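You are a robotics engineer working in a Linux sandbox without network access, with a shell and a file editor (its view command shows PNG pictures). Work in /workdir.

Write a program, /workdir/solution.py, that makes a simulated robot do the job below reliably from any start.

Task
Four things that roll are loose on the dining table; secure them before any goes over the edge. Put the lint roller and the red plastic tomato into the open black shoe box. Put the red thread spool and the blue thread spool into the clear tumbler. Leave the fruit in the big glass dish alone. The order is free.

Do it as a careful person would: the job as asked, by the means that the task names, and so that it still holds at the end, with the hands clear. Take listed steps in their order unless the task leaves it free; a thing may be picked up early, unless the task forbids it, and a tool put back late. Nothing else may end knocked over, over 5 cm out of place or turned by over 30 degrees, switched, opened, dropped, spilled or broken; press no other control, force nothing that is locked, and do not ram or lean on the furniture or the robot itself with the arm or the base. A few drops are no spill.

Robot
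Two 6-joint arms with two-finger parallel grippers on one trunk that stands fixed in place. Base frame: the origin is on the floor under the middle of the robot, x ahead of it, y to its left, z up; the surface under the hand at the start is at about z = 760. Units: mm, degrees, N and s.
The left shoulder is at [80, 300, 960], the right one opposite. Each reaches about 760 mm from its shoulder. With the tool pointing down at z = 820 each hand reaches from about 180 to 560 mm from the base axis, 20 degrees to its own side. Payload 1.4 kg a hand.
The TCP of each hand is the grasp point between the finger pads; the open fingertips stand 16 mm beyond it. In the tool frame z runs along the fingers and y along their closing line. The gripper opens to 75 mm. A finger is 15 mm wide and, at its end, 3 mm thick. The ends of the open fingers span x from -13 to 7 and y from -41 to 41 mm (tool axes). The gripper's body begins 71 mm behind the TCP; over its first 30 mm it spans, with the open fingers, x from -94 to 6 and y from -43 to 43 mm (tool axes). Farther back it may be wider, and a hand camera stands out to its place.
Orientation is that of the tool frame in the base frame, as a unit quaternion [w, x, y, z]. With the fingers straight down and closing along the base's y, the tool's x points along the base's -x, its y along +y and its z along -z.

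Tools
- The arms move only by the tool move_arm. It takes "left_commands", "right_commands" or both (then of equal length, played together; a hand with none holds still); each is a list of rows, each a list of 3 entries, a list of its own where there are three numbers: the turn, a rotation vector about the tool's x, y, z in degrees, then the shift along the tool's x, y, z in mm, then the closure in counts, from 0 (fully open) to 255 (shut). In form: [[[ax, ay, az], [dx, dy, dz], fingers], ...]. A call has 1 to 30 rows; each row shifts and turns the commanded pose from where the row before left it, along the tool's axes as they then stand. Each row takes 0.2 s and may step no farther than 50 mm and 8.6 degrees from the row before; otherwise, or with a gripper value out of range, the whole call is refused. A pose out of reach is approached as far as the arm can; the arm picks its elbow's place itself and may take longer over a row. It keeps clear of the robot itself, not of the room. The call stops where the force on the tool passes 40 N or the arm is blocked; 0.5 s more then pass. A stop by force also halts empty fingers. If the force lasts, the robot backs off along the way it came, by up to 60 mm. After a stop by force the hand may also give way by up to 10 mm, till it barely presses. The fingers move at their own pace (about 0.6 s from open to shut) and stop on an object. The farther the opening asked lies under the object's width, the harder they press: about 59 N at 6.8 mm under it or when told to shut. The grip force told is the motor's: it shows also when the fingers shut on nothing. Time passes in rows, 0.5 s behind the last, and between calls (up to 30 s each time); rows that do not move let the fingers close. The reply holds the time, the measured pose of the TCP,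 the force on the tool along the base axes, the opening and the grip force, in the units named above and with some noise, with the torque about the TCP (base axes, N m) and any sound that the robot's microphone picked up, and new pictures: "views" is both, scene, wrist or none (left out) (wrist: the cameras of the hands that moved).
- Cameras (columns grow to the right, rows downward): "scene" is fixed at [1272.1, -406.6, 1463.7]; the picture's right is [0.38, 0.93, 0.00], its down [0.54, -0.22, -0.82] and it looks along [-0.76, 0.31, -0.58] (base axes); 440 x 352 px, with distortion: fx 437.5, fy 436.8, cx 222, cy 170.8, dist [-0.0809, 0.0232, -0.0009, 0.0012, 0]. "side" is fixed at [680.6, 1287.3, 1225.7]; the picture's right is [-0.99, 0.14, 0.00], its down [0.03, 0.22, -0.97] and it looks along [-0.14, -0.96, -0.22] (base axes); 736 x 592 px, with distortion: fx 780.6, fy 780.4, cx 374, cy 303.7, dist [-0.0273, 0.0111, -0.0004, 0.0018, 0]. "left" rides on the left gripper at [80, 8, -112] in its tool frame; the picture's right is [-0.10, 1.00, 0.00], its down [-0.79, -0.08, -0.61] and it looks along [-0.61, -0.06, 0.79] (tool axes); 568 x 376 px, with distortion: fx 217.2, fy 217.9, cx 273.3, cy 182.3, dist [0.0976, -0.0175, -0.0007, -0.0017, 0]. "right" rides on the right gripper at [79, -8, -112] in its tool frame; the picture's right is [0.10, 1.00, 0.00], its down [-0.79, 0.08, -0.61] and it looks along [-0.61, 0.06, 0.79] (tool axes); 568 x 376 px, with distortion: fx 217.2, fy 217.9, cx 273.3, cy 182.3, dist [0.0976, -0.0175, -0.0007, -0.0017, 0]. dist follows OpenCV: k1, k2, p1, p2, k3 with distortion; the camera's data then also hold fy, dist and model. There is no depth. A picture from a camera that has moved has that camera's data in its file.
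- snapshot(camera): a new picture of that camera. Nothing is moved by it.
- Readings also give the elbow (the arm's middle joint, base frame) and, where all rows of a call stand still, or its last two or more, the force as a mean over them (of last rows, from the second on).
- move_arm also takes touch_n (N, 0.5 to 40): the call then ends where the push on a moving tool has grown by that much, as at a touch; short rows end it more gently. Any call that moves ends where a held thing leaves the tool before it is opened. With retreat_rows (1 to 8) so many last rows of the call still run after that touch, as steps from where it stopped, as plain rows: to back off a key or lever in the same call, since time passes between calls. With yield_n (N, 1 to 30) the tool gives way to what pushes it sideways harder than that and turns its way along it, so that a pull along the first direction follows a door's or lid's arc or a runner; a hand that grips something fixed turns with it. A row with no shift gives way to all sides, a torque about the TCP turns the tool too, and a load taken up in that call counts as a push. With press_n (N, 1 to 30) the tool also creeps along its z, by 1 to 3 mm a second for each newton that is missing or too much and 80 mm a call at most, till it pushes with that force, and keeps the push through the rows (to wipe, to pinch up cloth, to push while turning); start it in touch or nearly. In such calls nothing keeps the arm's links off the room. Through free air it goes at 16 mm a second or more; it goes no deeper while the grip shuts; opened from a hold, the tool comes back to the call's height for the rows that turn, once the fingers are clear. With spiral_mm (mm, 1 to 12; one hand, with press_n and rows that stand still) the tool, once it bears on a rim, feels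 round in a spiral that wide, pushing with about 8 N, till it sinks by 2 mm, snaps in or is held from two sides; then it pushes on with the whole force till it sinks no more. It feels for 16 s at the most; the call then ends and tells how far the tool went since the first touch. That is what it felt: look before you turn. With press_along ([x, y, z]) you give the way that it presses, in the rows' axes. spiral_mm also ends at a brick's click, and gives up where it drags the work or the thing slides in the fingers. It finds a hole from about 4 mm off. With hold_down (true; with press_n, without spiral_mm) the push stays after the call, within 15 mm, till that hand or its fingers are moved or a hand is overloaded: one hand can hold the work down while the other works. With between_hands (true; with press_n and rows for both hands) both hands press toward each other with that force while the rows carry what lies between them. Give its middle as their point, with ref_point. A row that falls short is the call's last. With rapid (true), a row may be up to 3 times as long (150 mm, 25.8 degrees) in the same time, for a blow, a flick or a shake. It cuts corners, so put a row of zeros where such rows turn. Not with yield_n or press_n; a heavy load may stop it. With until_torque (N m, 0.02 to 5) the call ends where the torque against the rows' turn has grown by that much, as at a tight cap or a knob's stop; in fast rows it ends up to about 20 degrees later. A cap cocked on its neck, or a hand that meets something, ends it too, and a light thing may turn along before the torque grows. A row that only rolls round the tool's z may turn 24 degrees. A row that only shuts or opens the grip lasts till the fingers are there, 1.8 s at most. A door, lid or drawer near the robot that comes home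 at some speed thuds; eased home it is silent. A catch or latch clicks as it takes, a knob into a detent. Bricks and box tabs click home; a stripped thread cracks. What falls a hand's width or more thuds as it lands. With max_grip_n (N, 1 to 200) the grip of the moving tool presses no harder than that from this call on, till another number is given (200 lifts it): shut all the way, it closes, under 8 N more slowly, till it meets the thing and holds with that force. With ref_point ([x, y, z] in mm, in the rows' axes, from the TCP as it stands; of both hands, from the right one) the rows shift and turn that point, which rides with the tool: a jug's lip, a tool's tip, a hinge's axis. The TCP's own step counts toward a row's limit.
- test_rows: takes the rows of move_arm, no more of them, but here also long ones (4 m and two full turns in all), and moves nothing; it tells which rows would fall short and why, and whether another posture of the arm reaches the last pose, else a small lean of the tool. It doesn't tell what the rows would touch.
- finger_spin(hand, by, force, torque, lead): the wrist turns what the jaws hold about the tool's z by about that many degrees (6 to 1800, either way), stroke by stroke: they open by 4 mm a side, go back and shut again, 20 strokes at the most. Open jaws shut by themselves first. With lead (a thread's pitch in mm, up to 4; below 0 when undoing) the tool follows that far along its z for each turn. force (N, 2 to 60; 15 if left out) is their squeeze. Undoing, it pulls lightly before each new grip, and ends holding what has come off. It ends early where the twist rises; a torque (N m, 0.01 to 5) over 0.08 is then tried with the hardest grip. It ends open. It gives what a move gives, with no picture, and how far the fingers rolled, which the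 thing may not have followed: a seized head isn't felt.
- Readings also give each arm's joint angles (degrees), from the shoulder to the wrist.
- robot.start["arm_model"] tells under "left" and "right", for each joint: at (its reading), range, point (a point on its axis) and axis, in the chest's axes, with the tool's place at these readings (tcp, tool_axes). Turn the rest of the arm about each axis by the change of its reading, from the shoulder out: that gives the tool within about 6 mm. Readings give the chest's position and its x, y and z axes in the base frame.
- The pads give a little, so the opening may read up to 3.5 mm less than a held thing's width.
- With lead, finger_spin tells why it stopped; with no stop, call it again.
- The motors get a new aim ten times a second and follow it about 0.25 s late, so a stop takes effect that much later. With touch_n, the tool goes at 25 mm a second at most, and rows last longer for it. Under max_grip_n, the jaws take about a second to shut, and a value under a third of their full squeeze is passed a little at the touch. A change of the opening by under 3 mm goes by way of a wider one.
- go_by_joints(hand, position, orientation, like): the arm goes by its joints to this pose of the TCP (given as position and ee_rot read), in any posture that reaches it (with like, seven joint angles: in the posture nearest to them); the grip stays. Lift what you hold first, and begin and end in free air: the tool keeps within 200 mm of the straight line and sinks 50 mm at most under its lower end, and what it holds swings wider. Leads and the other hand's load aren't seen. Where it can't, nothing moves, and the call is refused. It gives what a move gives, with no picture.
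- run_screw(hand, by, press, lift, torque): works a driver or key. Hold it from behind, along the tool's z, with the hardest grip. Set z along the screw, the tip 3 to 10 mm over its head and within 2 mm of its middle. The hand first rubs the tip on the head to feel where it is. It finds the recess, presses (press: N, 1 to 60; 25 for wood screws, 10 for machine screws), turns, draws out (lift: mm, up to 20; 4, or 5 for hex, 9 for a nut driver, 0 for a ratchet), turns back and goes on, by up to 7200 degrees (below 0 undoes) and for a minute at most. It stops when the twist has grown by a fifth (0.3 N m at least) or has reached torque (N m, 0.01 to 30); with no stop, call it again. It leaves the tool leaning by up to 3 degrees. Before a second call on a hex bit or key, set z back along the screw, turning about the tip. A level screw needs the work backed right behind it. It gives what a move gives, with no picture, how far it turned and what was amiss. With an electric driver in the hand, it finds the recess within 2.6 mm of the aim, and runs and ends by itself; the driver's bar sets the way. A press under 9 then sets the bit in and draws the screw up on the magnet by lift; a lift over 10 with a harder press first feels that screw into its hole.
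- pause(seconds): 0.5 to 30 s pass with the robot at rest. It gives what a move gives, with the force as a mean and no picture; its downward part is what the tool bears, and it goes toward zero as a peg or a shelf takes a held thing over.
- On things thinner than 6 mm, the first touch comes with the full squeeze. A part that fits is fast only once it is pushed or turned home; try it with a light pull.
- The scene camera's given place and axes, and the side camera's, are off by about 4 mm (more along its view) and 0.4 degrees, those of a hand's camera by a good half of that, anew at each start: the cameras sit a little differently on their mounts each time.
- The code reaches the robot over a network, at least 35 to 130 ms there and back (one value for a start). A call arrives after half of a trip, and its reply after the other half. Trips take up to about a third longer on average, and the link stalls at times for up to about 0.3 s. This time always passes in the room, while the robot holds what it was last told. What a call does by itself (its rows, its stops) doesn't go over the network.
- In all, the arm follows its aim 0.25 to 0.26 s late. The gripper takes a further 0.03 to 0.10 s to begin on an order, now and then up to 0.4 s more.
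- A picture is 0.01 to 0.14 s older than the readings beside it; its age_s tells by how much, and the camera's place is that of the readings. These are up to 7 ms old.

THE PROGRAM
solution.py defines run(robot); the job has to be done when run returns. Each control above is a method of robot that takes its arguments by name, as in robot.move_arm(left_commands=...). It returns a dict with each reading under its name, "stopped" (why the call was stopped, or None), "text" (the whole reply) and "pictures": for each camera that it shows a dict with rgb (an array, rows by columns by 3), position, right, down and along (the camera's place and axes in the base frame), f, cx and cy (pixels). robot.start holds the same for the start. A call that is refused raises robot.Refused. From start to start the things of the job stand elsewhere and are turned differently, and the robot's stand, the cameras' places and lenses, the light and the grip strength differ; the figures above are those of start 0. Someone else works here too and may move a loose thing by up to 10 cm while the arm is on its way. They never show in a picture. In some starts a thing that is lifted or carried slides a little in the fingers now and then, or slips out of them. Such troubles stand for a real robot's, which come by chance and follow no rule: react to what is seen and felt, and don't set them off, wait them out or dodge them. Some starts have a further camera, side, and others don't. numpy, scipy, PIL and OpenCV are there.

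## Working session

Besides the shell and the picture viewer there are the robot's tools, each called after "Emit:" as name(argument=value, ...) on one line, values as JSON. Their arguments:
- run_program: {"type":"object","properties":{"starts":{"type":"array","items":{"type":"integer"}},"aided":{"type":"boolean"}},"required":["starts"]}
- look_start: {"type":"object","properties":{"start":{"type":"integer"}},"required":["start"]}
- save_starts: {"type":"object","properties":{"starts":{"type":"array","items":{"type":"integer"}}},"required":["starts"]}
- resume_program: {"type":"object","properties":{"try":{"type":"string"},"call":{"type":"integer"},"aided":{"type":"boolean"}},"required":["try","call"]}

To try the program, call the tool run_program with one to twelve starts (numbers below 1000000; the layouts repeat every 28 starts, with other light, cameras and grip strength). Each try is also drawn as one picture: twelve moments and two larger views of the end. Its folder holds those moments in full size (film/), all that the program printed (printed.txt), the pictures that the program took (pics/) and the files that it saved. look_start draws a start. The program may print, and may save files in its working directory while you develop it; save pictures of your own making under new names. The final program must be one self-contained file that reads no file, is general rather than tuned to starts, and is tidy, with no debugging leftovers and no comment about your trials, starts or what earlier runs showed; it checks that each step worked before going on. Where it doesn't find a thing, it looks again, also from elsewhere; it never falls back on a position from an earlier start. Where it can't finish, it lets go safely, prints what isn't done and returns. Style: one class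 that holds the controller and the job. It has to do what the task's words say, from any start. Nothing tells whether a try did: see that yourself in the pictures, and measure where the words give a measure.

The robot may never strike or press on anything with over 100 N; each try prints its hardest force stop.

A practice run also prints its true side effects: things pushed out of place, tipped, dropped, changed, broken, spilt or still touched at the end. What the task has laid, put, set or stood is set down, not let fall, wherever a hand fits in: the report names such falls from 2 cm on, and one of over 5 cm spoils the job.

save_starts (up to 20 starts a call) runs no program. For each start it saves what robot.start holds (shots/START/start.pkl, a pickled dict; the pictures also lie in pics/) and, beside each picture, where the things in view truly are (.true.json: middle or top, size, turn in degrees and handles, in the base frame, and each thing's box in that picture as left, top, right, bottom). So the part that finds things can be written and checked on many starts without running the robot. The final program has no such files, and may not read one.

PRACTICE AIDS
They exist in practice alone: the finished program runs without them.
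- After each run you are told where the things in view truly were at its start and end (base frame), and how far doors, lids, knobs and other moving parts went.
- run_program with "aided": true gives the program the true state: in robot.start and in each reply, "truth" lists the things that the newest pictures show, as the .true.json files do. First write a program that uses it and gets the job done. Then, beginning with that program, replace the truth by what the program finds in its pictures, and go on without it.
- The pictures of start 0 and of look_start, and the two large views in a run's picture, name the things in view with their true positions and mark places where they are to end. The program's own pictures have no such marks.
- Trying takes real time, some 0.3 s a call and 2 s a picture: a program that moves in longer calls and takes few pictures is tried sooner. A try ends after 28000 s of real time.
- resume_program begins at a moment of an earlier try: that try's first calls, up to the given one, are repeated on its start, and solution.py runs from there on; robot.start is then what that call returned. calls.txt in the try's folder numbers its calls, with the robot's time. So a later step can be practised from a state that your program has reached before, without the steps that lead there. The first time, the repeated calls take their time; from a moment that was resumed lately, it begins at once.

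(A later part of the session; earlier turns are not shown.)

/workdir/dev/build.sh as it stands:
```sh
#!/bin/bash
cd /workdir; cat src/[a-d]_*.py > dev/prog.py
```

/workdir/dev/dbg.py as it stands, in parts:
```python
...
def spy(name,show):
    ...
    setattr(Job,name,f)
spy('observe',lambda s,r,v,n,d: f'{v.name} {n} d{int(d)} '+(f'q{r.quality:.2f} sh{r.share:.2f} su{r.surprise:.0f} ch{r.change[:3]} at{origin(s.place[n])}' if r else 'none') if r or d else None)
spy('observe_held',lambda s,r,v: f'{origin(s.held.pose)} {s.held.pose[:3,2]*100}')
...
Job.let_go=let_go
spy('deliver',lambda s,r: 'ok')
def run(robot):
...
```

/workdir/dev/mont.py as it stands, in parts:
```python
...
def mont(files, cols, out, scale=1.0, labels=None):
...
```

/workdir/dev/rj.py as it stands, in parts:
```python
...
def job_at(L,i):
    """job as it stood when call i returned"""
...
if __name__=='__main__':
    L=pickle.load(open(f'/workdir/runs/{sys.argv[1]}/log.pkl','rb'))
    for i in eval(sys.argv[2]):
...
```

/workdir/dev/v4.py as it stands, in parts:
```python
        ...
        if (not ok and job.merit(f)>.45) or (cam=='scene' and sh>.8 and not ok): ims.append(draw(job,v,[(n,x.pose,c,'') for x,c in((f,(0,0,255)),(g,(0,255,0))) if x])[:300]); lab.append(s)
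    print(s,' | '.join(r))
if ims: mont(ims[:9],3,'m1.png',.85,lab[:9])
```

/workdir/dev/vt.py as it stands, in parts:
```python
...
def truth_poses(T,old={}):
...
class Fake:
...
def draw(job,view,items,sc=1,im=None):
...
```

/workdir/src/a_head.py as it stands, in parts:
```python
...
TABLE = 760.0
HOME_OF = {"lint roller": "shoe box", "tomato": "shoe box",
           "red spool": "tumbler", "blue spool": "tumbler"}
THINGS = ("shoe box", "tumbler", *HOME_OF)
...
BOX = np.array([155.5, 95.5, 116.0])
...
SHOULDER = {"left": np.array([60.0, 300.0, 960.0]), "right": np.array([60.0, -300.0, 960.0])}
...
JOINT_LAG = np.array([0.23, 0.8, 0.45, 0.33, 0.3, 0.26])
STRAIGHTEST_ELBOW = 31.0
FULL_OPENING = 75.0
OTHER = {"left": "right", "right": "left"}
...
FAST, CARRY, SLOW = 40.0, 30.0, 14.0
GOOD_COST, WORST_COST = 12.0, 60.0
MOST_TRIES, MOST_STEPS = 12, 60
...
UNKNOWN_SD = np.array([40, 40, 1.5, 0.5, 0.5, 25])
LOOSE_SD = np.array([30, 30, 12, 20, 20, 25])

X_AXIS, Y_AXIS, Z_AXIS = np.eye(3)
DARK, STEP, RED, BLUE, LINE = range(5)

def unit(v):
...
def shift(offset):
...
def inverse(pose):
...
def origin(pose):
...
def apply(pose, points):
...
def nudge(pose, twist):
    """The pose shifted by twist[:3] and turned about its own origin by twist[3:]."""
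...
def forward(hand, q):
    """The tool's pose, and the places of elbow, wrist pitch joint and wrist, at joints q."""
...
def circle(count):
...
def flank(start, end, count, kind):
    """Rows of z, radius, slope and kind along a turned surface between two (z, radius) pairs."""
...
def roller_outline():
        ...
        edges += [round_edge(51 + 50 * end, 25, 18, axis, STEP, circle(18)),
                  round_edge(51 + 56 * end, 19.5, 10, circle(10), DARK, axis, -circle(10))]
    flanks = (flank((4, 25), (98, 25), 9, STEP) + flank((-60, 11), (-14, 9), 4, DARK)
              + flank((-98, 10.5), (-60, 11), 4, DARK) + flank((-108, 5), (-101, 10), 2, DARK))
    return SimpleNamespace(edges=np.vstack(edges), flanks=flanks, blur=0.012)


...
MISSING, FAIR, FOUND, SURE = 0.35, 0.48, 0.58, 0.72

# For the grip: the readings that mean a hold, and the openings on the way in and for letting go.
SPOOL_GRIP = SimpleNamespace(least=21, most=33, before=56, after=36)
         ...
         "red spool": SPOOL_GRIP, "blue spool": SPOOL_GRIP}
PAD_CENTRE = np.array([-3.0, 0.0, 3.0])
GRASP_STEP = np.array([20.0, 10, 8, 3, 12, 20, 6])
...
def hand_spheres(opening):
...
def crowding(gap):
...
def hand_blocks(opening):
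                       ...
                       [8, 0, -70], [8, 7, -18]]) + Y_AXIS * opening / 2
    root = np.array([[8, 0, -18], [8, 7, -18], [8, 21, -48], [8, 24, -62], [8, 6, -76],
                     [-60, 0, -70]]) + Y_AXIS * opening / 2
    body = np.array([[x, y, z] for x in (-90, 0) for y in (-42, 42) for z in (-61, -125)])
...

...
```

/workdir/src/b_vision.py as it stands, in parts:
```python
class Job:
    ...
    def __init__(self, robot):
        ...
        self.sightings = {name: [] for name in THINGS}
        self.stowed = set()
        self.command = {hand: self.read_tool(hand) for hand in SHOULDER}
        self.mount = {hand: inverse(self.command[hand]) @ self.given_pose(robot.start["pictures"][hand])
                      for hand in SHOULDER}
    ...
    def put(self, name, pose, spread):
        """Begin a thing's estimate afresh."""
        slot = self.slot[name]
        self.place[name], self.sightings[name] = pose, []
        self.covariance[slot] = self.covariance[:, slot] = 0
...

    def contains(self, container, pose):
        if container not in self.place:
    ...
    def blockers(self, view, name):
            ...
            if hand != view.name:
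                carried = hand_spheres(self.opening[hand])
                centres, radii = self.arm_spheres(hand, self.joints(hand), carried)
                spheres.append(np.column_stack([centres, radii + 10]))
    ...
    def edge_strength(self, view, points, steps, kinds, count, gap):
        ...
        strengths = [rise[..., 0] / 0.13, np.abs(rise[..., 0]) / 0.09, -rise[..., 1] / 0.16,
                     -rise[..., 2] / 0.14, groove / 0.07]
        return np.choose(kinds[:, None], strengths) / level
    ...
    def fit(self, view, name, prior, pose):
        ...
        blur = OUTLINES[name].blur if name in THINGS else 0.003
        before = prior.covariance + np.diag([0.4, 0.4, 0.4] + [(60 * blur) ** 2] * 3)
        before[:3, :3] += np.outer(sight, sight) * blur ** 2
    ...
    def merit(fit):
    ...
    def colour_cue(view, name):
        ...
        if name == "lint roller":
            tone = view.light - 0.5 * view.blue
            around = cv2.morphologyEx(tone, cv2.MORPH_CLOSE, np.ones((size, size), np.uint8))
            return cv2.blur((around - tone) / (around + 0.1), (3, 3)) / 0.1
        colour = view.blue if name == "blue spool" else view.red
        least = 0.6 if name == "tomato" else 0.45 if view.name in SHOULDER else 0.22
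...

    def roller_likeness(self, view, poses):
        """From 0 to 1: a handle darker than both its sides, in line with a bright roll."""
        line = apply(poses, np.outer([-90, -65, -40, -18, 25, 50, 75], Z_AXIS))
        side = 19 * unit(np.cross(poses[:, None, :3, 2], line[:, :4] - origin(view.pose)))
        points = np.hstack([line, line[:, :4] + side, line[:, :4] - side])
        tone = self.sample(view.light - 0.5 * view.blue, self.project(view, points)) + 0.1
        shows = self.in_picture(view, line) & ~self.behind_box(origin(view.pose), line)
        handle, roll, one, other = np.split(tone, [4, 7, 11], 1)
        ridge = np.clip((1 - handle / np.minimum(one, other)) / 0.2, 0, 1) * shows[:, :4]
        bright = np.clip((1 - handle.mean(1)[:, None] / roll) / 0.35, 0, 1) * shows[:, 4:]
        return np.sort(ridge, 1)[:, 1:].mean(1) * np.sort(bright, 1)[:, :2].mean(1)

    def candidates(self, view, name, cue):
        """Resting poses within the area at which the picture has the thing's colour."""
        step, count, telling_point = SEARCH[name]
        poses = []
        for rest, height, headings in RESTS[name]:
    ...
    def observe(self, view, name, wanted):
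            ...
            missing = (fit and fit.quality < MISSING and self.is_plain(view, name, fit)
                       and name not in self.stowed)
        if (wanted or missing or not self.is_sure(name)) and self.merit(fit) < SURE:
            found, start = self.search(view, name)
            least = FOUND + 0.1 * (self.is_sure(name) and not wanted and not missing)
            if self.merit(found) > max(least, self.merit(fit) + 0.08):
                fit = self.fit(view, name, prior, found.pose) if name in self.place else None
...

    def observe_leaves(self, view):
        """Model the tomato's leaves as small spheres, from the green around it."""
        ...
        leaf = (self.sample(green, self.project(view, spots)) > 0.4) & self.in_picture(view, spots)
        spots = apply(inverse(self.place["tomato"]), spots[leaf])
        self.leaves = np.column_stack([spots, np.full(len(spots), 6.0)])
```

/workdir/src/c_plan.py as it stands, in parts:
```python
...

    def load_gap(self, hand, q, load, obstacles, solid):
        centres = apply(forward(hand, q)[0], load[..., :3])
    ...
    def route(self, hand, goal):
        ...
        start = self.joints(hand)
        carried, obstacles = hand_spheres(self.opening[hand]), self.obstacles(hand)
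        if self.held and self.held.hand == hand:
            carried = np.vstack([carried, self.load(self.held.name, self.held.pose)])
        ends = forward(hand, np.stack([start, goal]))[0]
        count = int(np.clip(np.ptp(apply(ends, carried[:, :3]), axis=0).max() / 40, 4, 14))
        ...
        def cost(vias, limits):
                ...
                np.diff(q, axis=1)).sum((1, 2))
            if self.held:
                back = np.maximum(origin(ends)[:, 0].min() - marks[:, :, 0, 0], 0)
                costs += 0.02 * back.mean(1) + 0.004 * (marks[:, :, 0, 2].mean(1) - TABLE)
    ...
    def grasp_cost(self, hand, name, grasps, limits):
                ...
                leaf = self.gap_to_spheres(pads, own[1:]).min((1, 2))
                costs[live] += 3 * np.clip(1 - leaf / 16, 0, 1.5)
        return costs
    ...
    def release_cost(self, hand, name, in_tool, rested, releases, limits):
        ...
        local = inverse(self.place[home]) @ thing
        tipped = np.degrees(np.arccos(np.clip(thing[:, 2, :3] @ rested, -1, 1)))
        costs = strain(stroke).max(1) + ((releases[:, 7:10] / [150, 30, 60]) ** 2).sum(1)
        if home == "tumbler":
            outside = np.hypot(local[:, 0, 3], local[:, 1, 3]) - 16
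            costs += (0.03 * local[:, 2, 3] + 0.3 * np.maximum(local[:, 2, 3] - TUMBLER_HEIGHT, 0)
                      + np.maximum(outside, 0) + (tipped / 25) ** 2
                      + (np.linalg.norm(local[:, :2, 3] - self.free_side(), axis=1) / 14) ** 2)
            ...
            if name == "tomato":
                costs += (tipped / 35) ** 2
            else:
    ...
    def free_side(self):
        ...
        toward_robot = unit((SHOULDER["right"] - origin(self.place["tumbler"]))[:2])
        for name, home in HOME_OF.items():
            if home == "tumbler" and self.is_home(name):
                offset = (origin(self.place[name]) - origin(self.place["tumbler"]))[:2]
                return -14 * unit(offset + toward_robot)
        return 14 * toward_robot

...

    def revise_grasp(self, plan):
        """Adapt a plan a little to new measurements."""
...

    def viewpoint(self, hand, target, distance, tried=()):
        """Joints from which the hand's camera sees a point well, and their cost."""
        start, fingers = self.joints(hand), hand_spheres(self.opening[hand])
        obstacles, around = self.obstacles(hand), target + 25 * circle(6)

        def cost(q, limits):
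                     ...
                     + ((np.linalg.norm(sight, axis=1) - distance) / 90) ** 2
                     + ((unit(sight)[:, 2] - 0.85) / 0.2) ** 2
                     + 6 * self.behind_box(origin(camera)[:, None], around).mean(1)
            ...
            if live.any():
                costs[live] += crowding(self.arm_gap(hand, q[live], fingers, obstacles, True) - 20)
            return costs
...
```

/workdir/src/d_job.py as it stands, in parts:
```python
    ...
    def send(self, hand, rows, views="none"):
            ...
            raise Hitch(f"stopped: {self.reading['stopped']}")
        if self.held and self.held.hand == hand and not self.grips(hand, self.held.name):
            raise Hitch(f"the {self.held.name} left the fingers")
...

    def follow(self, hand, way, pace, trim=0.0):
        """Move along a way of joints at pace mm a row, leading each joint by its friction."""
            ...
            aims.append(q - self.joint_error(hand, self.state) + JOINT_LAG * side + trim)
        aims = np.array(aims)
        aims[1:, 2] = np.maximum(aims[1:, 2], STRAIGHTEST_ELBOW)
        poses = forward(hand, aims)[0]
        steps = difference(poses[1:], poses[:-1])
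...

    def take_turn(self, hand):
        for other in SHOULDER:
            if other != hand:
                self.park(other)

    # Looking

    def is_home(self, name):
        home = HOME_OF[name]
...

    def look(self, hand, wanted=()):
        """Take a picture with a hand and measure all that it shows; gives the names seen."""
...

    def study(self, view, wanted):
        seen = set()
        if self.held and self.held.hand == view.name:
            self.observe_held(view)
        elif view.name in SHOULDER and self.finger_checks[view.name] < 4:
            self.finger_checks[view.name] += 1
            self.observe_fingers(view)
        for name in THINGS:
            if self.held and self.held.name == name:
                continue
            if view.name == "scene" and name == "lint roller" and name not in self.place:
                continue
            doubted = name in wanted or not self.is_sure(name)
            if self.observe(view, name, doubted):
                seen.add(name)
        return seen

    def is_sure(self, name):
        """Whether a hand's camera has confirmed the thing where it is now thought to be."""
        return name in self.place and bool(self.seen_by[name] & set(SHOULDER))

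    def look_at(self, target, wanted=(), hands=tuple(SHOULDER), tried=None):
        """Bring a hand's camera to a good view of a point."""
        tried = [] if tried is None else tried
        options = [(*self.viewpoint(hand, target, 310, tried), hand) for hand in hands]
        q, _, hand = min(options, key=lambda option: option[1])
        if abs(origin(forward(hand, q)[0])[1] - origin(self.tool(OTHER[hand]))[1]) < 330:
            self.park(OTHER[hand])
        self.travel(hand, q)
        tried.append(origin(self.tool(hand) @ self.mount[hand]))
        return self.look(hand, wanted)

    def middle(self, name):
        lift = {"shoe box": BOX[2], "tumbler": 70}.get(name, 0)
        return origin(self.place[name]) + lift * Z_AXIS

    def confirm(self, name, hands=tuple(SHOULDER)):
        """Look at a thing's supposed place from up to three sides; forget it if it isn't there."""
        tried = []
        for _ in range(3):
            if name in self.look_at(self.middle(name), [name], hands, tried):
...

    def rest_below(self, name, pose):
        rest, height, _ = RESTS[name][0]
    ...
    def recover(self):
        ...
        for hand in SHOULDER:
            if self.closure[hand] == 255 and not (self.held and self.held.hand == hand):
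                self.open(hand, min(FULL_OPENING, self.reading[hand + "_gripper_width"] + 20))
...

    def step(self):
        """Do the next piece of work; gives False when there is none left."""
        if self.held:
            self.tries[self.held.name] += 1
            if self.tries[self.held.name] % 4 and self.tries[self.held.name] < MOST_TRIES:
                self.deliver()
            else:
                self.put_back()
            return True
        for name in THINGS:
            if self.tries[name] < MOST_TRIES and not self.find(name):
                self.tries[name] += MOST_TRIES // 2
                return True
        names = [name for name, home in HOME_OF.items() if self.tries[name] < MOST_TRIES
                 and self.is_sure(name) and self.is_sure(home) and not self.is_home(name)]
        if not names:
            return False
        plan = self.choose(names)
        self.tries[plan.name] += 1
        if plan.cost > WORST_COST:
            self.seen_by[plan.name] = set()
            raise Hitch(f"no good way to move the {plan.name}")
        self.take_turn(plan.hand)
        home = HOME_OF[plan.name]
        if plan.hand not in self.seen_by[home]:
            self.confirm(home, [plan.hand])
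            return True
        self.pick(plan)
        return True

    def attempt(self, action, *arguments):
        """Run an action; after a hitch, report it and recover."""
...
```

```bash
cd /workdir; cat > dev/ed.py <<'E'
def sub(p,a,b):
    s=open(p).read(); assert s.count(a)==1,(p,a[:60],s.count(a)); open(p,'w').write(s.replace(a,b))
def cut(p,a,b,new):
    s=open(p).read(); i=s.index(a); j=s.index(b,i); open(p,'w').write(s[:i]+new+s[j:])
A,V,P,J=['/workdir/src/'+x for x in('a_head.py','b_vision.py','c_plan.py','d_job.py')]
E
cd dev; python3 - <<'E'
from ed import *
sub(V,'''            least = FOUND + 0.1 * (self.is_sure(name) and not wanted and not missing)
            if self.merit(found) > max(least, self.merit(fit) + 0.08):''','''            if self.merit(found) > max(FOUND, self.merit(fit) + 0.08):''')
sub(V,'''        """Begin a thing's estimate afresh."""
        slot = self.slot[name]
''','''        """Begin a thing's estimate afresh; a container takes its contents along."""
        for content in self.contents(name):
            self.place[content] = shift(origin(pose - self.place[name])) @ self.place[content]
            self.loosen(content, LOOSE_SD)
        if name == "tomato":
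            self.leaf_view = 0.0
        slot = self.slot[name]
''')
sub(V,'''    def contains(self, container, pose):''','''    def loosen(self, name, spread):
        """Allow for a thing having been nudged."""
        self.covariance[self.slot[name], self.slot[name]] += np.diag(np.square(spread))

    def middle(self, name):
        return origin(self.place[name]) + {"shoe box": BOX[2], "tumbler": 70}.get(name, 0) * Z_AXIS

    def is_home(self, name):
        return name in self.place and self.contains(HOME_OF[name], self.place[name])

    def contents(self, container):
        return [name for name, home in HOME_OF.items() if home == container and self.is_home(name)]

    def contains(self, container, pose):''')
sub(V,'''        self.stowed = set()
''','''        self.leaf_view = 0.0
''')
sub(V,'''                       and name not in self.stowed)''','''                       and not (name in HOME_OF and self.is_home(name)))''')
cut(V,'    def observe_leaves','        spots = apply(inverse','''    def observe_leaves(self, view, centre):
        """Model the tomato's leaves as small spheres, from a view as steep as any before."""
        steepness = unit(origin(view.pose) - centre)[2]
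        if steepness < self.leaf_view - 0.03:
            return
        self.leaf_view = max(self.leaf_view, steepness)
        spots = np.vstack([circle(30) * radius for radius in (43, 55, 68)]) + 12 * Z_AXIS
        green = (view.green > 0.12 * view.light) & (view.blue < view.green + 0.05)
        green = cv2.blur(np.float32(green | (view.light < 0.3) & (view.red < 0.02)), (5, 5))
        leaf = self.sample(green, self.project(view, spots + centre)) > 0.4
        leaf &= self.in_picture(view, spots + centre)
''')
sub(V,'''        spots = apply(inverse(self.place["tomato"]), spots[leaf])''','''        spots = spots[leaf] @ self.place["tomato"][:3, :3]''')
sub(V,'''        before = prior.covariance + np.diag([0.4, 0.4, 0.4] + [(60 * blur) ** 2] * 3)''','''        before = prior.covariance + np.diag([0.3 + 1e-5 * sight @ sight] * 3
                                            + [(60 * blur) ** 2] * 3)''')
sub(V,'''                carried = hand_spheres(self.opening[hand])
                centres, radii = self.arm_spheres(hand, self.joints(hand), carried)''','''                fingers = hand_spheres(self.opening[hand])
                centres, radii = self.arm_spheres(hand, self.joints(hand), fingers)''')
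# planning
sub(P,'''        carried, obstacles = hand_spheres(self.opening[hand]), self.obstacles(hand)
        if self.held and self.held.hand == hand:
            carried = np.vstack([carried, self.load(self.held.name, self.held.pose)])
''','''        carried, obstacles = self.carried(hand), self.obstacles(hand)
''')
sub(P,'''    def load_gap(''','''    def holds(self, hand):
        return self.held is not None and self.held.hand == hand

    def carried(self, hand):
        """Spheres of a hand and of what it holds."""
        load = [self.load(self.held.name, self.held.pose)] if self.holds(hand) else []
        return np.vstack([hand_spheres(self.opening[hand]), *load])

    def load_gap(''')
sub(P,'''            if self.held:
                back''','''            if self.holds(hand):
                back''')
sub(P,'''costs += (0.03 * local[:, 2, 3] + 0.3''','''costs += (0.05 * local[:, 2, 3] + 0.3''')
sub(P,'''+ np.maximum(outside, 0) + (tipped / 25) ** 2''','''+ np.maximum(outside, 0) + 2 * local[:, 2, 2] ** 4''')
sub(P,'''        tipped = np.degrees(np.arccos(np.clip(thing[:, 2, :3] @ rested, -1, 1)))
''','')
sub(P,'''                costs += (tipped / 35) ** 2''','''                costs += 5 * (1 - thing[:, 2, :3] @ rested)''')
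sub(P,'''        for name, home in HOME_OF.items():
            if home == "tumbler" and self.is_home(name):
                offset = (origin(self.place[name]) - origin(self.place["tumbler"]))[:2]
                return -14 * unit(offset + toward_robot)
''','''        for name in self.contents("tumbler"):
            offset = (origin(self.place[name]) - origin(self.place["tumbler"]))[:2]
            return -14 * unit(offset + toward_robot)
''')
sub(P,"costs[live] += 3 * np.clip(1 - leaf / 16, 0, 1.5)","costs[live] += 4 * np.clip(1 - leaf / 16, 0, 1.5)")
sub(P,"def viewpoint(self, hand, target, distance, tried=()):","def viewpoint(self, hand, target, distance, steepness, tried):")
sub(P,"start, fingers = self.joints(hand), hand_spheres(self.opening[hand])\n","start, carried = self.joints(hand), self.carried(hand)\n")
sub(P,"crowding(self.arm_gap(hand, q[live], fingers, obstacles, True) - 20)","crowding(self.arm_gap(hand, q[live], carried, obstacles, True) - 20)")
sub(P,"+ ((unit(sight)[:, 2] - 0.85) / 0.2) ** 2","+ ((np.arcsin(unit(sight)[:, 2]) - np.radians(steepness)) / 0.3) ** 2")
sub(P,'''    def revise_grasp(''','''    def best_plan(self, name):
        """The best plan of either hand; the search is repeated while it is poor."""
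        plans, hands = [], SHOULDER
        for _ in range(3):
            plans += [self.plan(hand, name) for hand in hands]
            best = min(plans, key=lambda plan: plan.cost)
            hands = {plan.hand for plan in plans if plan.cost < 2 * best.cost}
            if best.cost < GOOD_COST:
                break
        return best

    def cost_after(self, plan, name):
        """What moving another thing would cost once the plan is carried out."""
        if plan.cost > WORST_COST:
            return np.inf
        now = self.place[plan.name]
        in_tool = inverse(self.grasp_poses(plan.name, plan.grasp[None])[0]) @ now
        released = self.release_poses(plan.name, in_tool, plan.release[None])[0] @ in_tool
        self.place[plan.name] = self.rest_below(plan.name, released)
        cost = self.best_plan(name).cost
        self.place[plan.name] = now
        return min(cost, WORST_COST)

    def choose(self, names):
        """The plan to carry out next: a spool if it is easy, else the better order for the box."""
        plans = []
        for name in names:
            if HOME_OF[name] == "tumbler":
                plans.append(self.best_plan(name))
                if plans[-1].cost < GOOD_COST:
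                    return plans[-1]
        boxed, orders = [name for name in names if HOME_OF[name] == "shoe box"], []
        for name in boxed:
            plan = self.best_plan(name)
            later = sum(self.cost_after(plan, other) for other in boxed if other != name)
            orders.append((plan.cost + later, plan))
            if plan.cost + later < 1.5 * GOOD_COST:
                break
        if orders:
            plans.append(min(orders, key=lambda order: order[0])[1])
        return min(plans, key=lambda plan: plan.cost)

    def revise_grasp(''')
sub(A,"GOOD_COST, WORST_COST = 12.0, 60.0","GOOD_COST, WORST_COST = 12.0, 90.0")
cut(A,"# For the grip:","PAD_CENTRE",'''# For the grip: the readings that mean a hold, the openings on the way in and for letting go,
# and the weight.
SPOOL_GRIP = SimpleNamespace(least=21, most=33, before=56, after=36, weight=0.0)
GRIPS = {"lint roller": SimpleNamespace(least=43, most=54, before=75, after=66, weight=1.0),
         "tomato": SimpleNamespace(least=56, most=73.5, before=75, after=75, weight=0.25),
         "red spool": SPOOL_GRIP, "blue spool": SPOOL_GRIP}
''')
sub(A,"STRAIGHTEST_ELBOW =","JOINT_GIVE = np.array([0.0, 0.05, 0.065, 0.27, 0.27, 0.27])\nSTRAIGHTEST_ELBOW =")
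sub(A,"LOOSE_SD = np.array([30, 30, 12, 20, 20, 25])","LOOSE_SD = np.array([30, 30, 12, 20, 20, 25])\nNUDGED_SD = np.array([3, 3, 0.3, 0.1, 0.1, 1])")
# job
sub(J,"if self.held and self.held.hand == hand and not self.grips","if self.holds(hand) and not self.grips")
sub(J,'''        aims = np.array(aims)
''','''        aims = np.array(aims)
        aims[1:] -= self.sag(hand, way[1:])
''')
sub(J,'''    def follow(''','''    def sag(self, hand, q):
        """How far the joints give under the weight of the held thing."""
        if not self.holds(hand):
            return 0.0
        turned = q[:, None] + np.eye(7, 6, -1)
        heights = (forward(hand, turned)[0] @ self.held.pose)[..., 2, 3]
        return (heights[:, :1] - heights[:, 1:]) * JOINT_GIVE * GRIPS[self.held.name].weight

    def follow(''')
sub(J,'''    def take_turn(self, hand):
        for other in SHOULDER:
            if other != hand:
                self.park(other)

''','')
cut(J,"    def is_home(self, name):","    def look(self","")
cut(J,"    def study(","    def rest_below",'''    def study(self, view, wanted):
        seen = set()
        if self.holds(view.name):
            self.observe_held(view)
        elif view.name in SHOULDER and self.finger_checks[view.name] < 4:
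            self.finger_checks[view.name] += 1
            self.observe_fingers(view)
        for name in THINGS:
            if not (self.held and self.held.name == name):
                if self.observe(view, name, name in wanted):
                    seen.add(name)
        return seen

    def look_at(self, name, target, distance, tried, hands=tuple(SHOULDER)):
        """Look for a thing at a point, from another side than those tried."""
        steep = name == "tomato" or name in HOME_OF and self.is_home(name)
        options = [(*self.viewpoint(hand, target, distance, 88 if steep else 60, tried), hand)
                   for hand in hands]
        q, _, hand = min(options, key=lambda option: option[1] + 3 * self.holds(option[2]))
        if abs(origin(forward(hand, q)[0])[1] - origin(self.tool(OTHER[hand]))[1]) < 330:
            self.park(OTHER[hand])
        self.travel(hand, q)
        tried.append(origin(self.tool(hand) @ self.mount[hand]))
        return name in self.look(hand, [name])

    def confirm(self, name):
        """Look at a thing's supposed place till it is sure; forget a place that stays empty."""
        tried, misses = [sighting.eye for sighting in self.sightings[name]], 0
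        for _ in range(4):
            misses += not self.look_at(name, self.middle(name), 310, tried)
            if self.is_sure(name):
                return True
            if misses > 1 + (name in HOME_OF and self.is_home(name)):
                break
        self.last_known[name] = origin(self.place.pop(name))
        return False

    def find(self, name):
        """Make sure of a thing's place, going over the table with the hands' cameras if need be."""
        if self.is_sure(name):
            return True
        self.look_from_scene([name])
        if name in self.place and self.confirm(name):
            return True
        spots = self.grid(np.array([[440, -400], [701, 401]]), 200, TABLE + 25)
        last, tried = self.last_known.get(name, spots.mean(0) - 60 * X_AXIS), []
        for spot in [last, *sorted(spots, key=lambda spot: np.linalg.norm(spot - last))]:
            if self.look_at(name, spot, 380, tried) and self.confirm(name):
                return True
        return False

    # The job

    def pick(self, plan):
        """Approach a thing in steps, measuring it anew at each, and take it."""
        hand, name = plan.hand, plan.name
        self.open(hand, GRIPS[name].before)
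        stroke = self.grasp_stroke(hand, name, plan.grasp[None])[0]
        self.travel(hand, stroke[2])
        for stage in (2, 1, 0):
            expected = self.place[name]
            self.loosen(name, NUDGED_SD * [1, 1, 3, 1, 1, 1] / 2)
            if name not in self.look(hand, [name]) and stage:
                self.sightings[name] = []
                raise Hitch(f"the {name} is not where it was")
            if np.linalg.norm(origin(self.place[name] - expected)) > (15, 20, 35)[stage]:
                self.leaf_view = 0.0
                raise Hitch(f"the {name} has moved")
            if stage:
                self.revise_grasp(plan)
            stroke = self.grasp_stroke(hand, name, plan.grasp[None])[0]
            self.way_out = hand, stroke
            if stage:
                self.follow(hand, stroke[stage - 1][None], SLOW)
            self.settle(hand, stroke[max(stage - 1, 0)], 2.5)
        self.closure[hand] = 255
        self.still(hand)
        self.still(hand)
        self.sightings[name] = []
        if not self.grips(hand, name):
            self.loosen(name, LOOSE_SD / 2)
            raise Hitch(f"the fingers missed the {name}")
        pose = self.place.pop(name)
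        self.held = SimpleNamespace(hand=hand, name=name, taken_by=stroke, release=plan.release,
                                    pose=self.seated(name, inverse(self.tool(hand)) @ pose),
                                    rested=pose[2, :3])
        self.last_known[name] = origin(pose)
        self.opening[hand] = self.reading[hand + "_gripper_width"]
        self.follow(hand, stroke[1][None], SLOW)
        self.way_out = None
        self.look(hand)

    @staticmethod
    def seated(name, in_tool):
        """A pose in the tool's frame after the pads have centred and squared it."""
        axis = in_tool[:3, 2] * (name != "tomato")
        twist = np.degrees(np.cross(axis, axis * [1, 0, 1]))
        return nudge(in_tool, np.append(-in_tool[1, 3] * Y_AXIS, twist))

    def bring_over(self):
        """Carry the held thing over its container, and follow that if it has moved."""
        hand, home = self.held.hand, HOME_OF[self.held.name]
        searched = False
        for _ in range(4):
            self.travel(hand, self.revise_release(True)[2])
            expected = self.place[home]
            self.loosen(home, NUDGED_SD / 2)
            if home in self.look_from_scene([home]) | self.look(hand, [home]) or searched:
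                if np.linalg.norm(origin(self.place[home] - expected)) < 15:
                    return
            else:
                searched, self.sightings[home] = True, []
            if not self.find(home):
                break
        raise Hitch(f"the {home} could not be measured")

    def deliver(self):
        """Set the held thing down in its container, measuring both again on the way in."""
        hand, name = self.held.hand, self.held.name
        home = HOME_OF[name]
        self.bring_over()
        stroke = self.revise_release(False)
        self.follow(hand, stroke[2][None], SLOW)
        self.way_out = hand, stroke
        self.follow(hand, stroke[1][None], SLOW)
        self.settle(hand, stroke[1], 4)
        self.loosen(home, NUDGED_SD / 2)
        self.look(hand)
        stroke = self.revise_release(False)
        self.way_out = hand, stroke
        self.follow(hand, stroke[0][None], SLOW * 0.7)
        self.settle(hand, stroke[0], 3)
        self.loosen(home, NUDGED_SD)
        for content in self.contents(home):
            self.loosen(content, LOOSE_SD / 3)
        self.let_go()
        self.back_out()
        self.look(hand, [name])

    def let_go(self):
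        """Open the fingers where they are, and expect the thing to come to rest just below."""
        held, self.held = self.held, None
        tool = self.tool(held.hand)
        self.last_known[held.name] = origin(tool @ held.pose)
        self.put(held.name, self.rest_below(held.name, tool @ held.pose), LOOSE_SD / 2)
        self.sightings[held.name].append(SimpleNamespace(
            camera=held.hand, eye=origin(tool @ self.mount[held.hand]), plain=True))
        self.open(held.hand, GRIPS[held.name].after)
        self.still(held.hand)

''')
sub(J,"if self.closure[hand] == 255 and not (self.held and self.held.hand == hand):","if self.closure[hand] == 255 and not self.holds(hand):")
cut(J,"    def step(self):","    def attempt",'''    def step(self):
        """Do the next piece of work; gives False when there is none left."""
        if self.held:
            name = self.held.name
            self.tries[name] += 1
            if self.tries[name] % 4 and self.tries[name] < MOST_TRIES and self.find(HOME_OF[name]):
                self.deliver()
            else:
                self.put_back()
            return True
        for name in THINGS:
            if self.tries[name] < MOST_TRIES and not self.find(name):
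                self.tries[name] += MOST_TRIES // 2
                return True
        names = [name for name, home in HOME_OF.items() if self.tries[name] < MOST_TRIES
                 and self.is_sure(name) and self.is_sure(home) and not self.is_home(name)]
        if not names:
            return False
        if "tomato" in names and self.leaf_view < 0.9:
            self.look_at("tomato", self.middle("tomato"), 260, [])
        plan = self.choose(names)
        self.tries[plan.name] += 1
        if plan.cost > WORST_COST:
            self.sightings[plan.name] = []
            raise Hitch(f"no good way to move the {plan.name}")
        self.park(OTHER[plan.hand])
        self.pick(plan)
        return True

''')
s=open('dbg.py').read()
s=s.replace("lambda s,r,v,n,d: f'{v.name} {n} d{int(d)} '","lambda s,r,v,n,d: f'{v.name} {n} w{int(d)} '")
s=s.replace("spy('deliver'","spy('choose',lambda s,r,n: f'{r.name} {r.hand} {r.cost:.0f}')\nspy('deliver'")
open('dbg.py','w').write(s)
E
./mkdbg.sh; OMP_NUM_THREADS=1 python3 v4.py "range(28)"
```

```text
0 s sh0.7 -0.46 tr0.75 | l sh0.7 -0.45 tr0.57 | r sh0.4 -0.56 tr0.49
1 s sh1.0 +0.85 tr0.85 | l sh0.7 -0.46 tr0.51 | r sh0.1 -0.50 tr0.46
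2 s sh1.0 +0.60 tr0.70 | l sh1.0 +0.55 tr0.81 | r sh0.3 -0.42 tr0.50
3 s sh1.0 +0.65 tr0.79 | l sh0.5 -0.50 tr0.64 | r sh0.4 -0.61 tr0.53
4 s sh1.0 -0.38 tr0.74 | l sh0.8 -0.49 tr0.78 | r sh0.2 -0.50 tr0.31
5 s sh0.8 +0.53 tr0.69 | l sh1.0 +0.75 tr0.81 | r sh0.3 -0.36 tr0.38
6 s sh0.7 -0.51 tr0.55 | l sh0.8 -0.51 tr0.62 | r sh0.4 -0.57 tr0.56
7 s sh0.9 +0.87 tr0.86 | l sh0.4 -0.45 tr0.42 | r sh0.9 -0.32 tr0.65
8 s sh1.0 -0.55 tr0.62 | l sh0.9 -0.46 tr0.67 | r sh0.4 -0.43 tr0.44
9 s sh0.8 -0.22 tr0.66 | l sh0.7 -0.48 tr0.71 | r sh0.0 -0.40 tr0.36
10 s sh1.0 +0.49 tr0.52 | l sh0.5 -0.44 tr0.54 | r sh0.6 -0.42 tr0.55
11 s sh1.0 -0.49 tr0.58 | l sh0.5 -0.46 tr0.55 | r sh0.4 -0.39 tr0.56
12 s sh1.0 +0.70 tr0.86 | l sh0.5 -0.43 tr0.53 | r sh0.8 +0.47 tr0.67
13 s sh0.5 -0.43 tr0.75 | l sh0.7 -0.47 tr0.65 | r sh0.2 -0.36 tr0.55
14 s sh1.0 -0.45 tr0.69 | l sh0.5 -0.44 tr0.62 | r sh0.5 -0.45 tr0.72
15 s sh0.6 -0.51 tr0.63 | l sh0.7 -0.45 tr0.63 | r sh0.5 -0.48 tr0.50
16 s sh1.0 +0.79 tr0.83 | l sh0.5 -0.48 tr0.47 | r sh0.5 -0.42 tr0.66
17 s sh1.0 -0.54 tr0.64 | l sh0.5 -0.48 tr0.70 | r sh0.7 -0.40 tr0.59
18 s sh1.0 -0.57 tr0.64 | l sh0.6 -0.41 tr0.69 | r sh0.7 -0.51 tr0.70
19 s sh0.6 -0.51 tr0.56 | l sh0.6 -0.51 tr0.68 | r sh0.4 -0.46 tr0.56
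20 s sh0.7 -0.45 tr0.55 | l sh0.6 -0.53 tr0.58 | r sh0.7 +0.55 tr0.53
21 s sh0.7 -0.43 tr0.71 | l sh0.5 -0.49 tr0.53 | r sh0.5 -0.43 tr0.65
22 s sh0.5 -0.49 tr0.55 | l sh0.7 -0.51 tr0.51 | r sh0.6 -0.50 tr0.67
23 s sh0.9 +0.81 tr0.80 | l sh0.6 -0.49 tr0.60 | r sh0.1 -0.56 tr0.41
24 s sh0.5 -0.48 tr0.64 | l sh0.8 -0.47 tr0.62 | r sh0.2 -0.48 tr0.50
25 s sh1.0 +0.87 tr0.86 | l sh0.4 -0.43 tr0.36 | r sh0.4 -0.41 tr0.62
26 s sh0.7 -0.47 tr0.75 | l sh0.8 -0.49 tr0.65 | r sh0.7 -0.50 tr0.53
27 s sh1.0 -0.36 tr0.63 | l sh0.9 -0.53 tr0.76 | r sh0.1 -0.47 tr0.28
```

```bash
cd /workdir/dev; cat > v5.py <<'E'
from rj import *
ims=[];lab=[]
for s,cam in eval(sys.argv[1]):
    d,T=load(s); tp=truth_poses(T); job=Job(Fake(d)); n='lint roller'
    v=job.view_of(cam,d['pictures'][cam]); job.observe(v,'shoe box',True)
    f,st=job.search(v,n)
    job.put(n,tp[n],[8,8,1,1,1,3]); g=job.track(v,n,job.expect(v,n,tp[n])); del job.place[n]
    sc=2 if cam=='scene' else 1
    im=draw(job,v,[(n,x.pose,c,'') for x,c in((f,(0,0,255)),(g,(0,255,0))) if x],sc)
    if cam=='scene': im=im[100:420,260:828]
    cue=job.colour_cue(v,n)
    ims.append(im[:320]); lab.append(f'{s} true {job.roller_likeness(v,g.pose[None])[0]:.2f} cue {job.sample(cue,job.project(v,apply(g.pose,np.array([[0,0,-60.]]))))[0]:.1f} false {job.roller_likeness(v,f.pose[None])[0]:.2f}')
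mont(ims,3,'m1.png',.85,lab)
E
OMP_NUM_THREADS=1 python3 v5.py "[(4,'scene'),(8,'scene'),(14,'scene'),(17,'scene'),(18,'scene'),(27,'scene'),(8,'left'),(27,'left'),(2,'left'),(3,'right'),(0,'right'),(6,'right')]"
```

```text
(no output)
```

View /workdir/dev/m1.png

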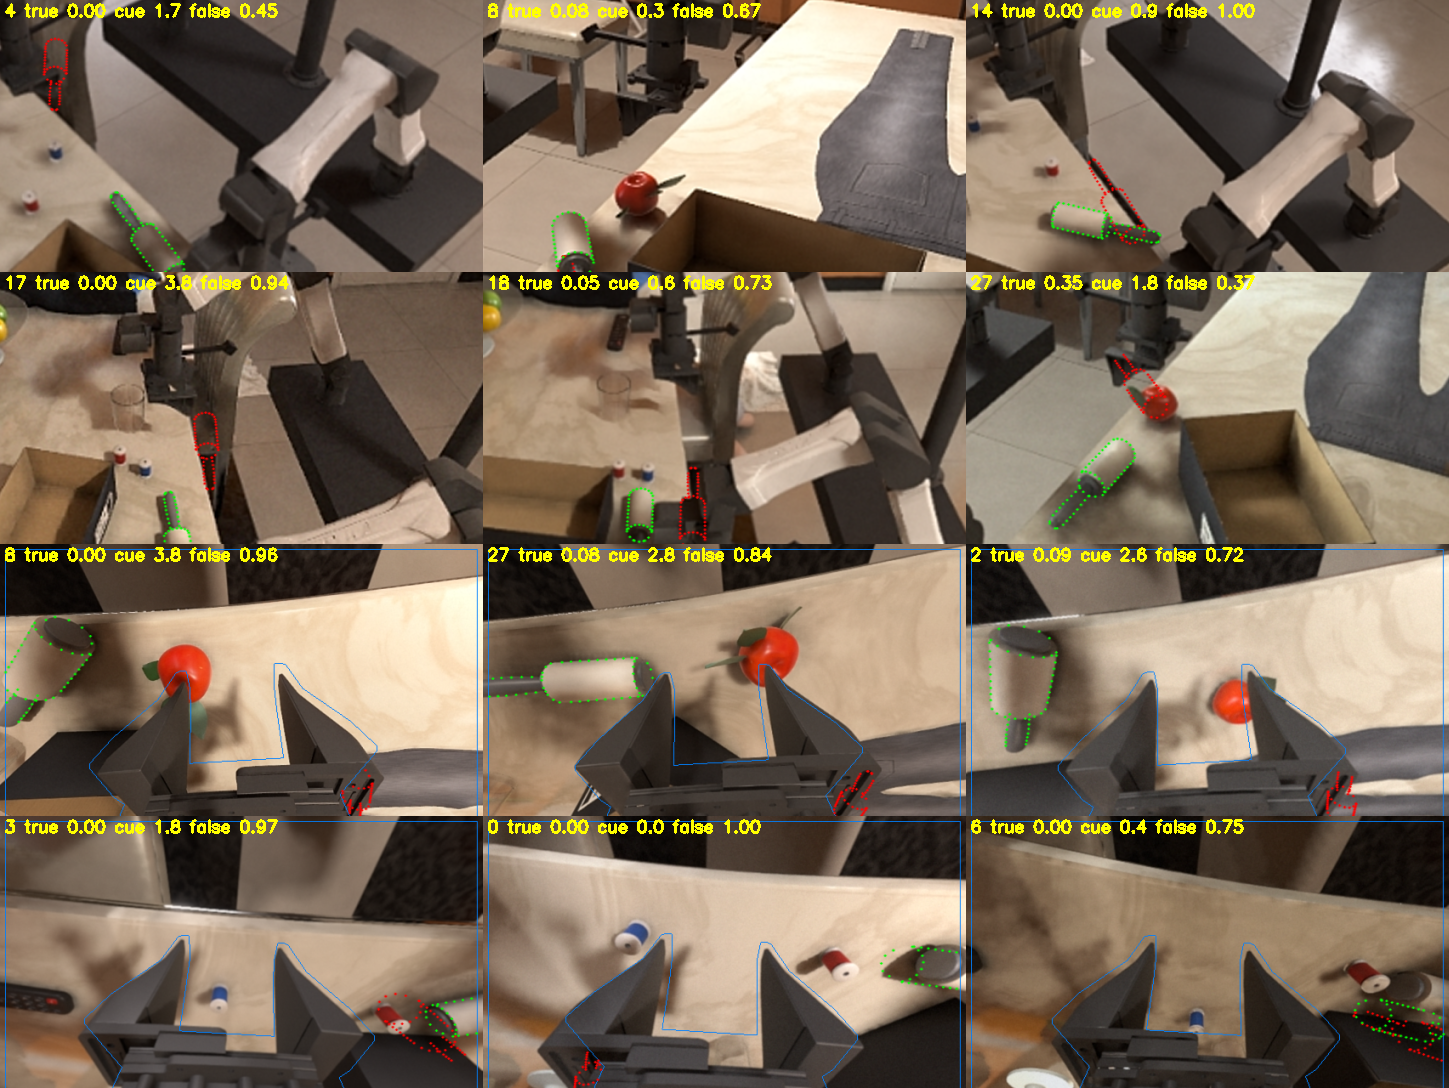

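```bash
cd /workdir/dev; python3 - <<'E'
from ed import *
sub(A,'''[8, 21, -48], [8, 24, -62], [8, 6, -76],
                     [-60, 0, -70]])''','''[8, 21, -48], [10, 30, -60], [10, 27, -76],
                     [8, 0, -86], [-60, 0, -70]])''')
E
./build.sh; cat > v6.py <<'E'
from rj import *
n='lint roller'
def feats(job,v,P):
    poses=P[None]; eye=origin(v.pose)
    line=apply(poses,np.outer([-90,-70,-50,-30,25,50,75],Z_AXIS))[0]
    side=unit(np.cross(P[:3,2],line-eye)); w=np.array([21]*4+[36]*3)[:,None]
    S=lambda im,p: job.sample(im,job.project(v,p)); lev=v.light+.1; hue=v.blue/lev
    sh=job.in_picture(v,line)&~job.behind_box(eye,line)
    if sh[:4].sum()<2 or sh[4:].sum()<2: return None
    hs=np.where(sh[:4])[0]; rs=4+np.where(sh[4:])[0]
    L=S(lev,line); H=S(hue,line); a,b=line+w*side,line-w*side; La,Lb,Ha,Hb=S(lev,a),S(lev,b),S(hue,a),S(hue,b)
    return [np.median(L[hs]),np.median(L[rs]),np.median(H[hs]),np.median(H[rs]),np.median(np.minimum(La,Lb)[hs]/L[hs]),np.median(np.maximum(La,Lb)[hs]/L[hs]),np.median(H[hs]-np.minimum(Ha,Hb)[hs]),np.median(np.maximum(La,Lb)[rs]),np.abs(S(v.red/lev,line)[rs]).max()]
TR=[];FA=[]
def do(job,v,P):
    job.put(n,P,[8,8,1,1,1,3]); g=job.track(v,n,job.expect(v,n,P)); del job.place[n]
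    if g and g.share>.7 and g.quality>.5:
        f=feats(job,v,g.pose)
        if f: TR.append([v.name=='scene',job.merit(g)]+f)
    poses=job.candidates(v,n,job.colour_cue(v,n))
    for pose in job.leaders(v,n,poses,3,10) if len(poses) else ():
        prior=SimpleNamespace(pose=pose,covariance=np.diag(UNKNOWN_SD**2.)); g=job.fit(v,n,prior,pose)
        if job.merit(g)>.45 and np.linalg.norm(origin(g.pose-P))>70:
            f=feats(job,v,g.pose)
            if f: FA.append([v.name=='scene',job.merit(g)]+f)
for s in range(40):
    d,T=load(s); tp=truth_poses(T); job=Job(Fake(d))
    for cam in('scene','left','right'):
        v=job.view_of(cam,d['pictures'][cam]); job.observe(v,'shoe box',True); do(job,v,tp[n])
for run in glob.glob('/workdir/runs/00[6-9]*'):
    L=pickle.load(open(run+'/log.pkl','rb'))
    for i,l in enumerate(L[1:],1):
        for cam in l[2].get('pictures',{}):
            job=job_at(L,i)
            if job.held and job.held.name==n: break
            for c in('scene','left','right'): job_at(L,0)
            j0=Job(Fake(L[0][2])); [j0.view_of(c,L[0][2]['pictures'][c]) for c in('scene','left','right')]; job.white=j0.white
            tp=truth_poses(l[2]['truth'])
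            if n in tp: job.place.pop(n,0); do(job,job.view_of(cam,l[2]['pictures'][cam]),tp[n])
pickle.dump((np.array(TR),np.array(FA)),open('rf.pkl','wb'))
np.set_printoptions(precision=2)
names='merit Lh Lr Hh Hr ridgemin ridgemax dH Lside red'.split()
for sc in(0,1):
  t,f=[np.array(x)[np.array(x)[:,0]==sc][:,1:] for x in(TR,FA)]; print('scene' if sc else 'wrist',len(t),len(f))
  for k,m in enumerate(names): print(f'{m:9}',np.percentile(t[:,k],[0,5,25,50,75,95,100]),np.percentile(f[:,k],[5,25,50,75,95]))
  print('ratio    ',np.percentile(t[:,2]/t[:,1],[0,5,25,50,75,95,100]),np.percentile(f[:,2]/f[:,1],[5,25,50,75,95]))
E
OMP_NUM_THREADS=1 python3 v6.py
```

```text
wrist 40 460
merit     [0.51 0.52 0.62 0.66 0.75 0.81 0.83] [0.46 0.47 0.5  0.53 0.6 ]
Lh        [0.28 0.4  0.48 0.62 0.76 0.94 1.09] [0.16 0.21 0.26 0.45 0.79]
Lr        [0.48 0.51 0.64 0.84 1.07 1.34 1.42] [0.3  0.46 0.59 0.81 1.14]
Hh        [-0.13 -0.08  0.01  0.08  0.16  0.19  0.22] [-0.43 -0.18 -0.09 -0.03  0.15]
Hr        [-0.24 -0.18  0.02  0.05  0.1   0.15  0.16] [-0.35 -0.18 -0.07  0.    0.08]
ridgemin  [0.45 0.6  0.76 0.9  1.11 1.28 1.34] [0.71 0.97 1.13 1.35 1.89]
ridgemax  [0.74 0.88 1.18 1.43 1.69 2.27 2.41] [1.07 1.54 2.34 3.3  5.23]
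dH        [-0.06  0.05  0.13  0.23  0.28  0.42  1.12] [-0.15 -0.02  0.03  0.12  0.39]
Lside     [0.48 0.53 0.68 0.93 1.   1.15 1.25] [0.43 0.63 0.87 1.08 1.22]
red       [0.   0.01 0.02 0.04 0.06 0.09 0.12] [0.01 0.03 0.05 0.07 0.23]
ratio     [0.51 0.76 1.13 1.41 1.75 2.93 4.22] [0.76 1.35 2.01 2.92 4.56]
scene 29 125
merit     [0.52 0.54 0.64 0.75 0.81 0.86 0.94] [0.45 0.47 0.49 0.51 0.57]
Lh        [0.33 0.35 0.4  0.48 0.55 0.72 0.95] [0.17 0.22 0.3  0.38 0.66]
Lr        [0.55 0.6  0.7  0.8  0.97 1.11 1.14] [0.27 0.4  0.5  0.76 1.16]
Hh        [-0.14 -0.12 -0.07  0.03  0.07  0.13  0.15] [-0.66 -0.26 -0.17 -0.06  0.06]
Hr        [-0.16 -0.15 -0.1  -0.05  0.    0.03  0.06] [-0.9  -0.24 -0.11 -0.    0.09]
ridgemin  [0.57 0.66 0.8  1.01 1.17 1.43 1.66] [0.57 1.06 1.25 1.62 1.99]
ridgemax  [0.81 1.27 1.59 1.67 2.07 2.37 2.98] [1.14 1.51 2.01 2.56 5.45]
dH        [-0.04  0.04  0.12  0.15  0.25  0.37  0.51] [-0.23 -0.06 -0.01  0.06  0.18]
Lside     [0.41 0.45 0.7  1.03 1.1  1.26 1.47] [0.42 0.68 1.01 1.17 1.38]
red       [0.01 0.01 0.02 0.04 0.04 0.07 0.07] [0.01 0.03 0.05 0.08 0.87]
ratio     [0.89 1.03 1.26 1.7  2.28 2.57 3.02] [0.7  1.43 1.76 2.33 3.68]
```

```bash
cd /workdir/dev; python3 - <<'E'
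from ed import *
cut(V,'    def roller_likeness','    def candidates','''    def roller_likeness(self, view, poses):
        """From 0 to 1: a grey handle that is bluer than its ground, in line with a pale roll."""
        line = apply(poses, np.outer([-90, -70, -50, -30, 25, 50, 75], Z_AXIS))
        side = 21 * unit(np.cross(poses[:, None, :3, 2], line[:, :4] - origin(view.pose)))
        points = np.hstack([line, line[:, :4] + side, line[:, :4] - side])
        light, red, blue = np.moveaxis(self.sample(view.features, self.project(view, points)), 2, 0)
        hue = blue / (light + 0.1)
        bluer = hue[:, :4] - np.minimum(hue[:, 7:11], hue[:, 11:])
        handle = np.min([(light[:, :4] - 0.1) / 0.12, (bluer + 0.02) / 0.12,
                         (hue[:, :4] + 0.22) / 0.14], 0)
        roll = np.minimum((light - 0.26) / 0.14, 2 - np.hypot(hue, 2 * red) / 0.2)[:, 4:7]
        shows = self.in_picture(view, line) & ~self.behind_box(origin(view.pose), line)
        marks = np.clip(np.hstack([handle, roll]), 0, 1) * shows
        return np.sort(marks[:, :4], 1)[:, 1:].mean(1) * np.sort(marks[:, 4:], 1)[:, 1:].mean(1)

''')
cut(V,'''            tone = view.light - 0.5 * view.blue''','''        colour = view.blue if''','''            hue = cv2.blur(view.blue / level, (3, 3))
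            ground = cv2.morphologyEx(hue, cv2.MORPH_OPEN, np.ones((size, size), np.uint8))
            return (hue - ground) / 0.03 * (hue > -0.18) * (view.light > 0.16)
''')
sub(V,'''-rise[..., 2] / 0.14, groove / 0.07]''','''-rise[..., 2] / 0.14, groove / 0.07,
                     np.maximum(rise[..., 0] - rise[..., 2], -2 * rise[..., 2]) / 0.15]''')
sub(A,"DARK, STEP, RED, BLUE, LINE = range(5)","DARK, STEP, RED, BLUE, LINE, GREY = range(6)")
sub(A,"circle(10), DARK, axis, -circle(10))","circle(10), GREY, axis, -circle(10))")
sub(A,"(-14, 9), 4, DARK)","(-14, 9), 4, GREY)")
sub(A,"(-60, 11), 4, DARK) + flank((-108, 5), (-101, 10), 2, DARK)","(-60, 11), 4, GREY) + flank((-108, 5), (-101, 10), 2, GREY)")
E
./build.sh; export OMP_NUM_THREADS=1; sed -i 's/^    print(s,/    if 1: rows.append(r); continue\n    print(s,/' v4.py; cat >> v4.py <<'E'
for c in range(3):
    print([r[c][2:].replace('sh','').replace('0.','.').replace(' tr','/') for r in rows])
E
time python3 v4.py "range(28)"
```

```text
['.7 -.66/.79', '1.0 -.53/.92', '1.0 +.74/.73', '1.0 +.84/.84', '1.0 +.90/.89', '.8 +.63/.69', '.7 +.65/.64', '.9 +.89/.89', '1.0 +.76/.77', '.8 +.47/.67', '1.0 +.77/.78', '1.0 +.72/.72', '1.0 +.90/.90', '.5 -.52/.78', '1.0 +.81/.81', '.6 -.59/.64', '1.0 -.52/.93', '1.0 +.77/.77', '1.0 +.71/.71', '.6 -.52/.64', '.7 +.66/.67', '.7 -.52/.75', '.5 -.50/.65', '.9 +.71/.82', '.5 -.49/.66', '1.0 -.50/.87', '.7 +.78/.78', '1.0 +.76/.76']
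['.7 +.76/.76', '.7 +.63/.78', '1.0 +.89/.89', '.4 -.41/.73', '.8 -.55/.81', '1.0 +.87/.88', '.8 +.76/.80', '.4 -.44/.69', '.9 +.82/.82', '.7 -.53/.74', '.5 -.54/.61', '.4 -.46/.74', '.5 -.46/.68', '.7 +.78/.78', '.5 -.41/.69', '.7 -.50/.77', '.6 -.49/.76', '.5 -.44/.71', '.5 -.47/.73', '.6 +.75/.79', '.6 +.63/.71', '.5 -.50/.63', '.7 +.71/.72', '.5 +.60/.75', '.8 +.80/.79', '.4 -.54/.66', '.8 -.51/.74', '.9 +.90/.90']
['.4 -.45/.46', '.1 -.54/.40', '.3 -.46/.72', '.4 -.48/.63', '.2 -.43/.60', '.3 -.43/.65', '.4 -.48/.57', '.9 +.69/.85', '.4 -.48/.66', '.0 -.37/.36', '.6 +.59/.79', '.4 -.49/.61', '.8 -.49/.76', '.2 -.51/.53', '.5 -.47/.72', '.5 -.49/.64', '.5 -.49/.76', '.7 +.77/.78', '.7 +.66/.81', '.4 -.44/.59', '.6 +.58/.72', '.4 -.42/.72', '.6 -.48/.75', '.1 -.49/.33', '.2 -.45/.49', '.4 -.46/.73', '.7 +.49/.71', '.1 -.48/.60']
real	1m0.591s
user	1m0.066s
sys	0m3.771s
```

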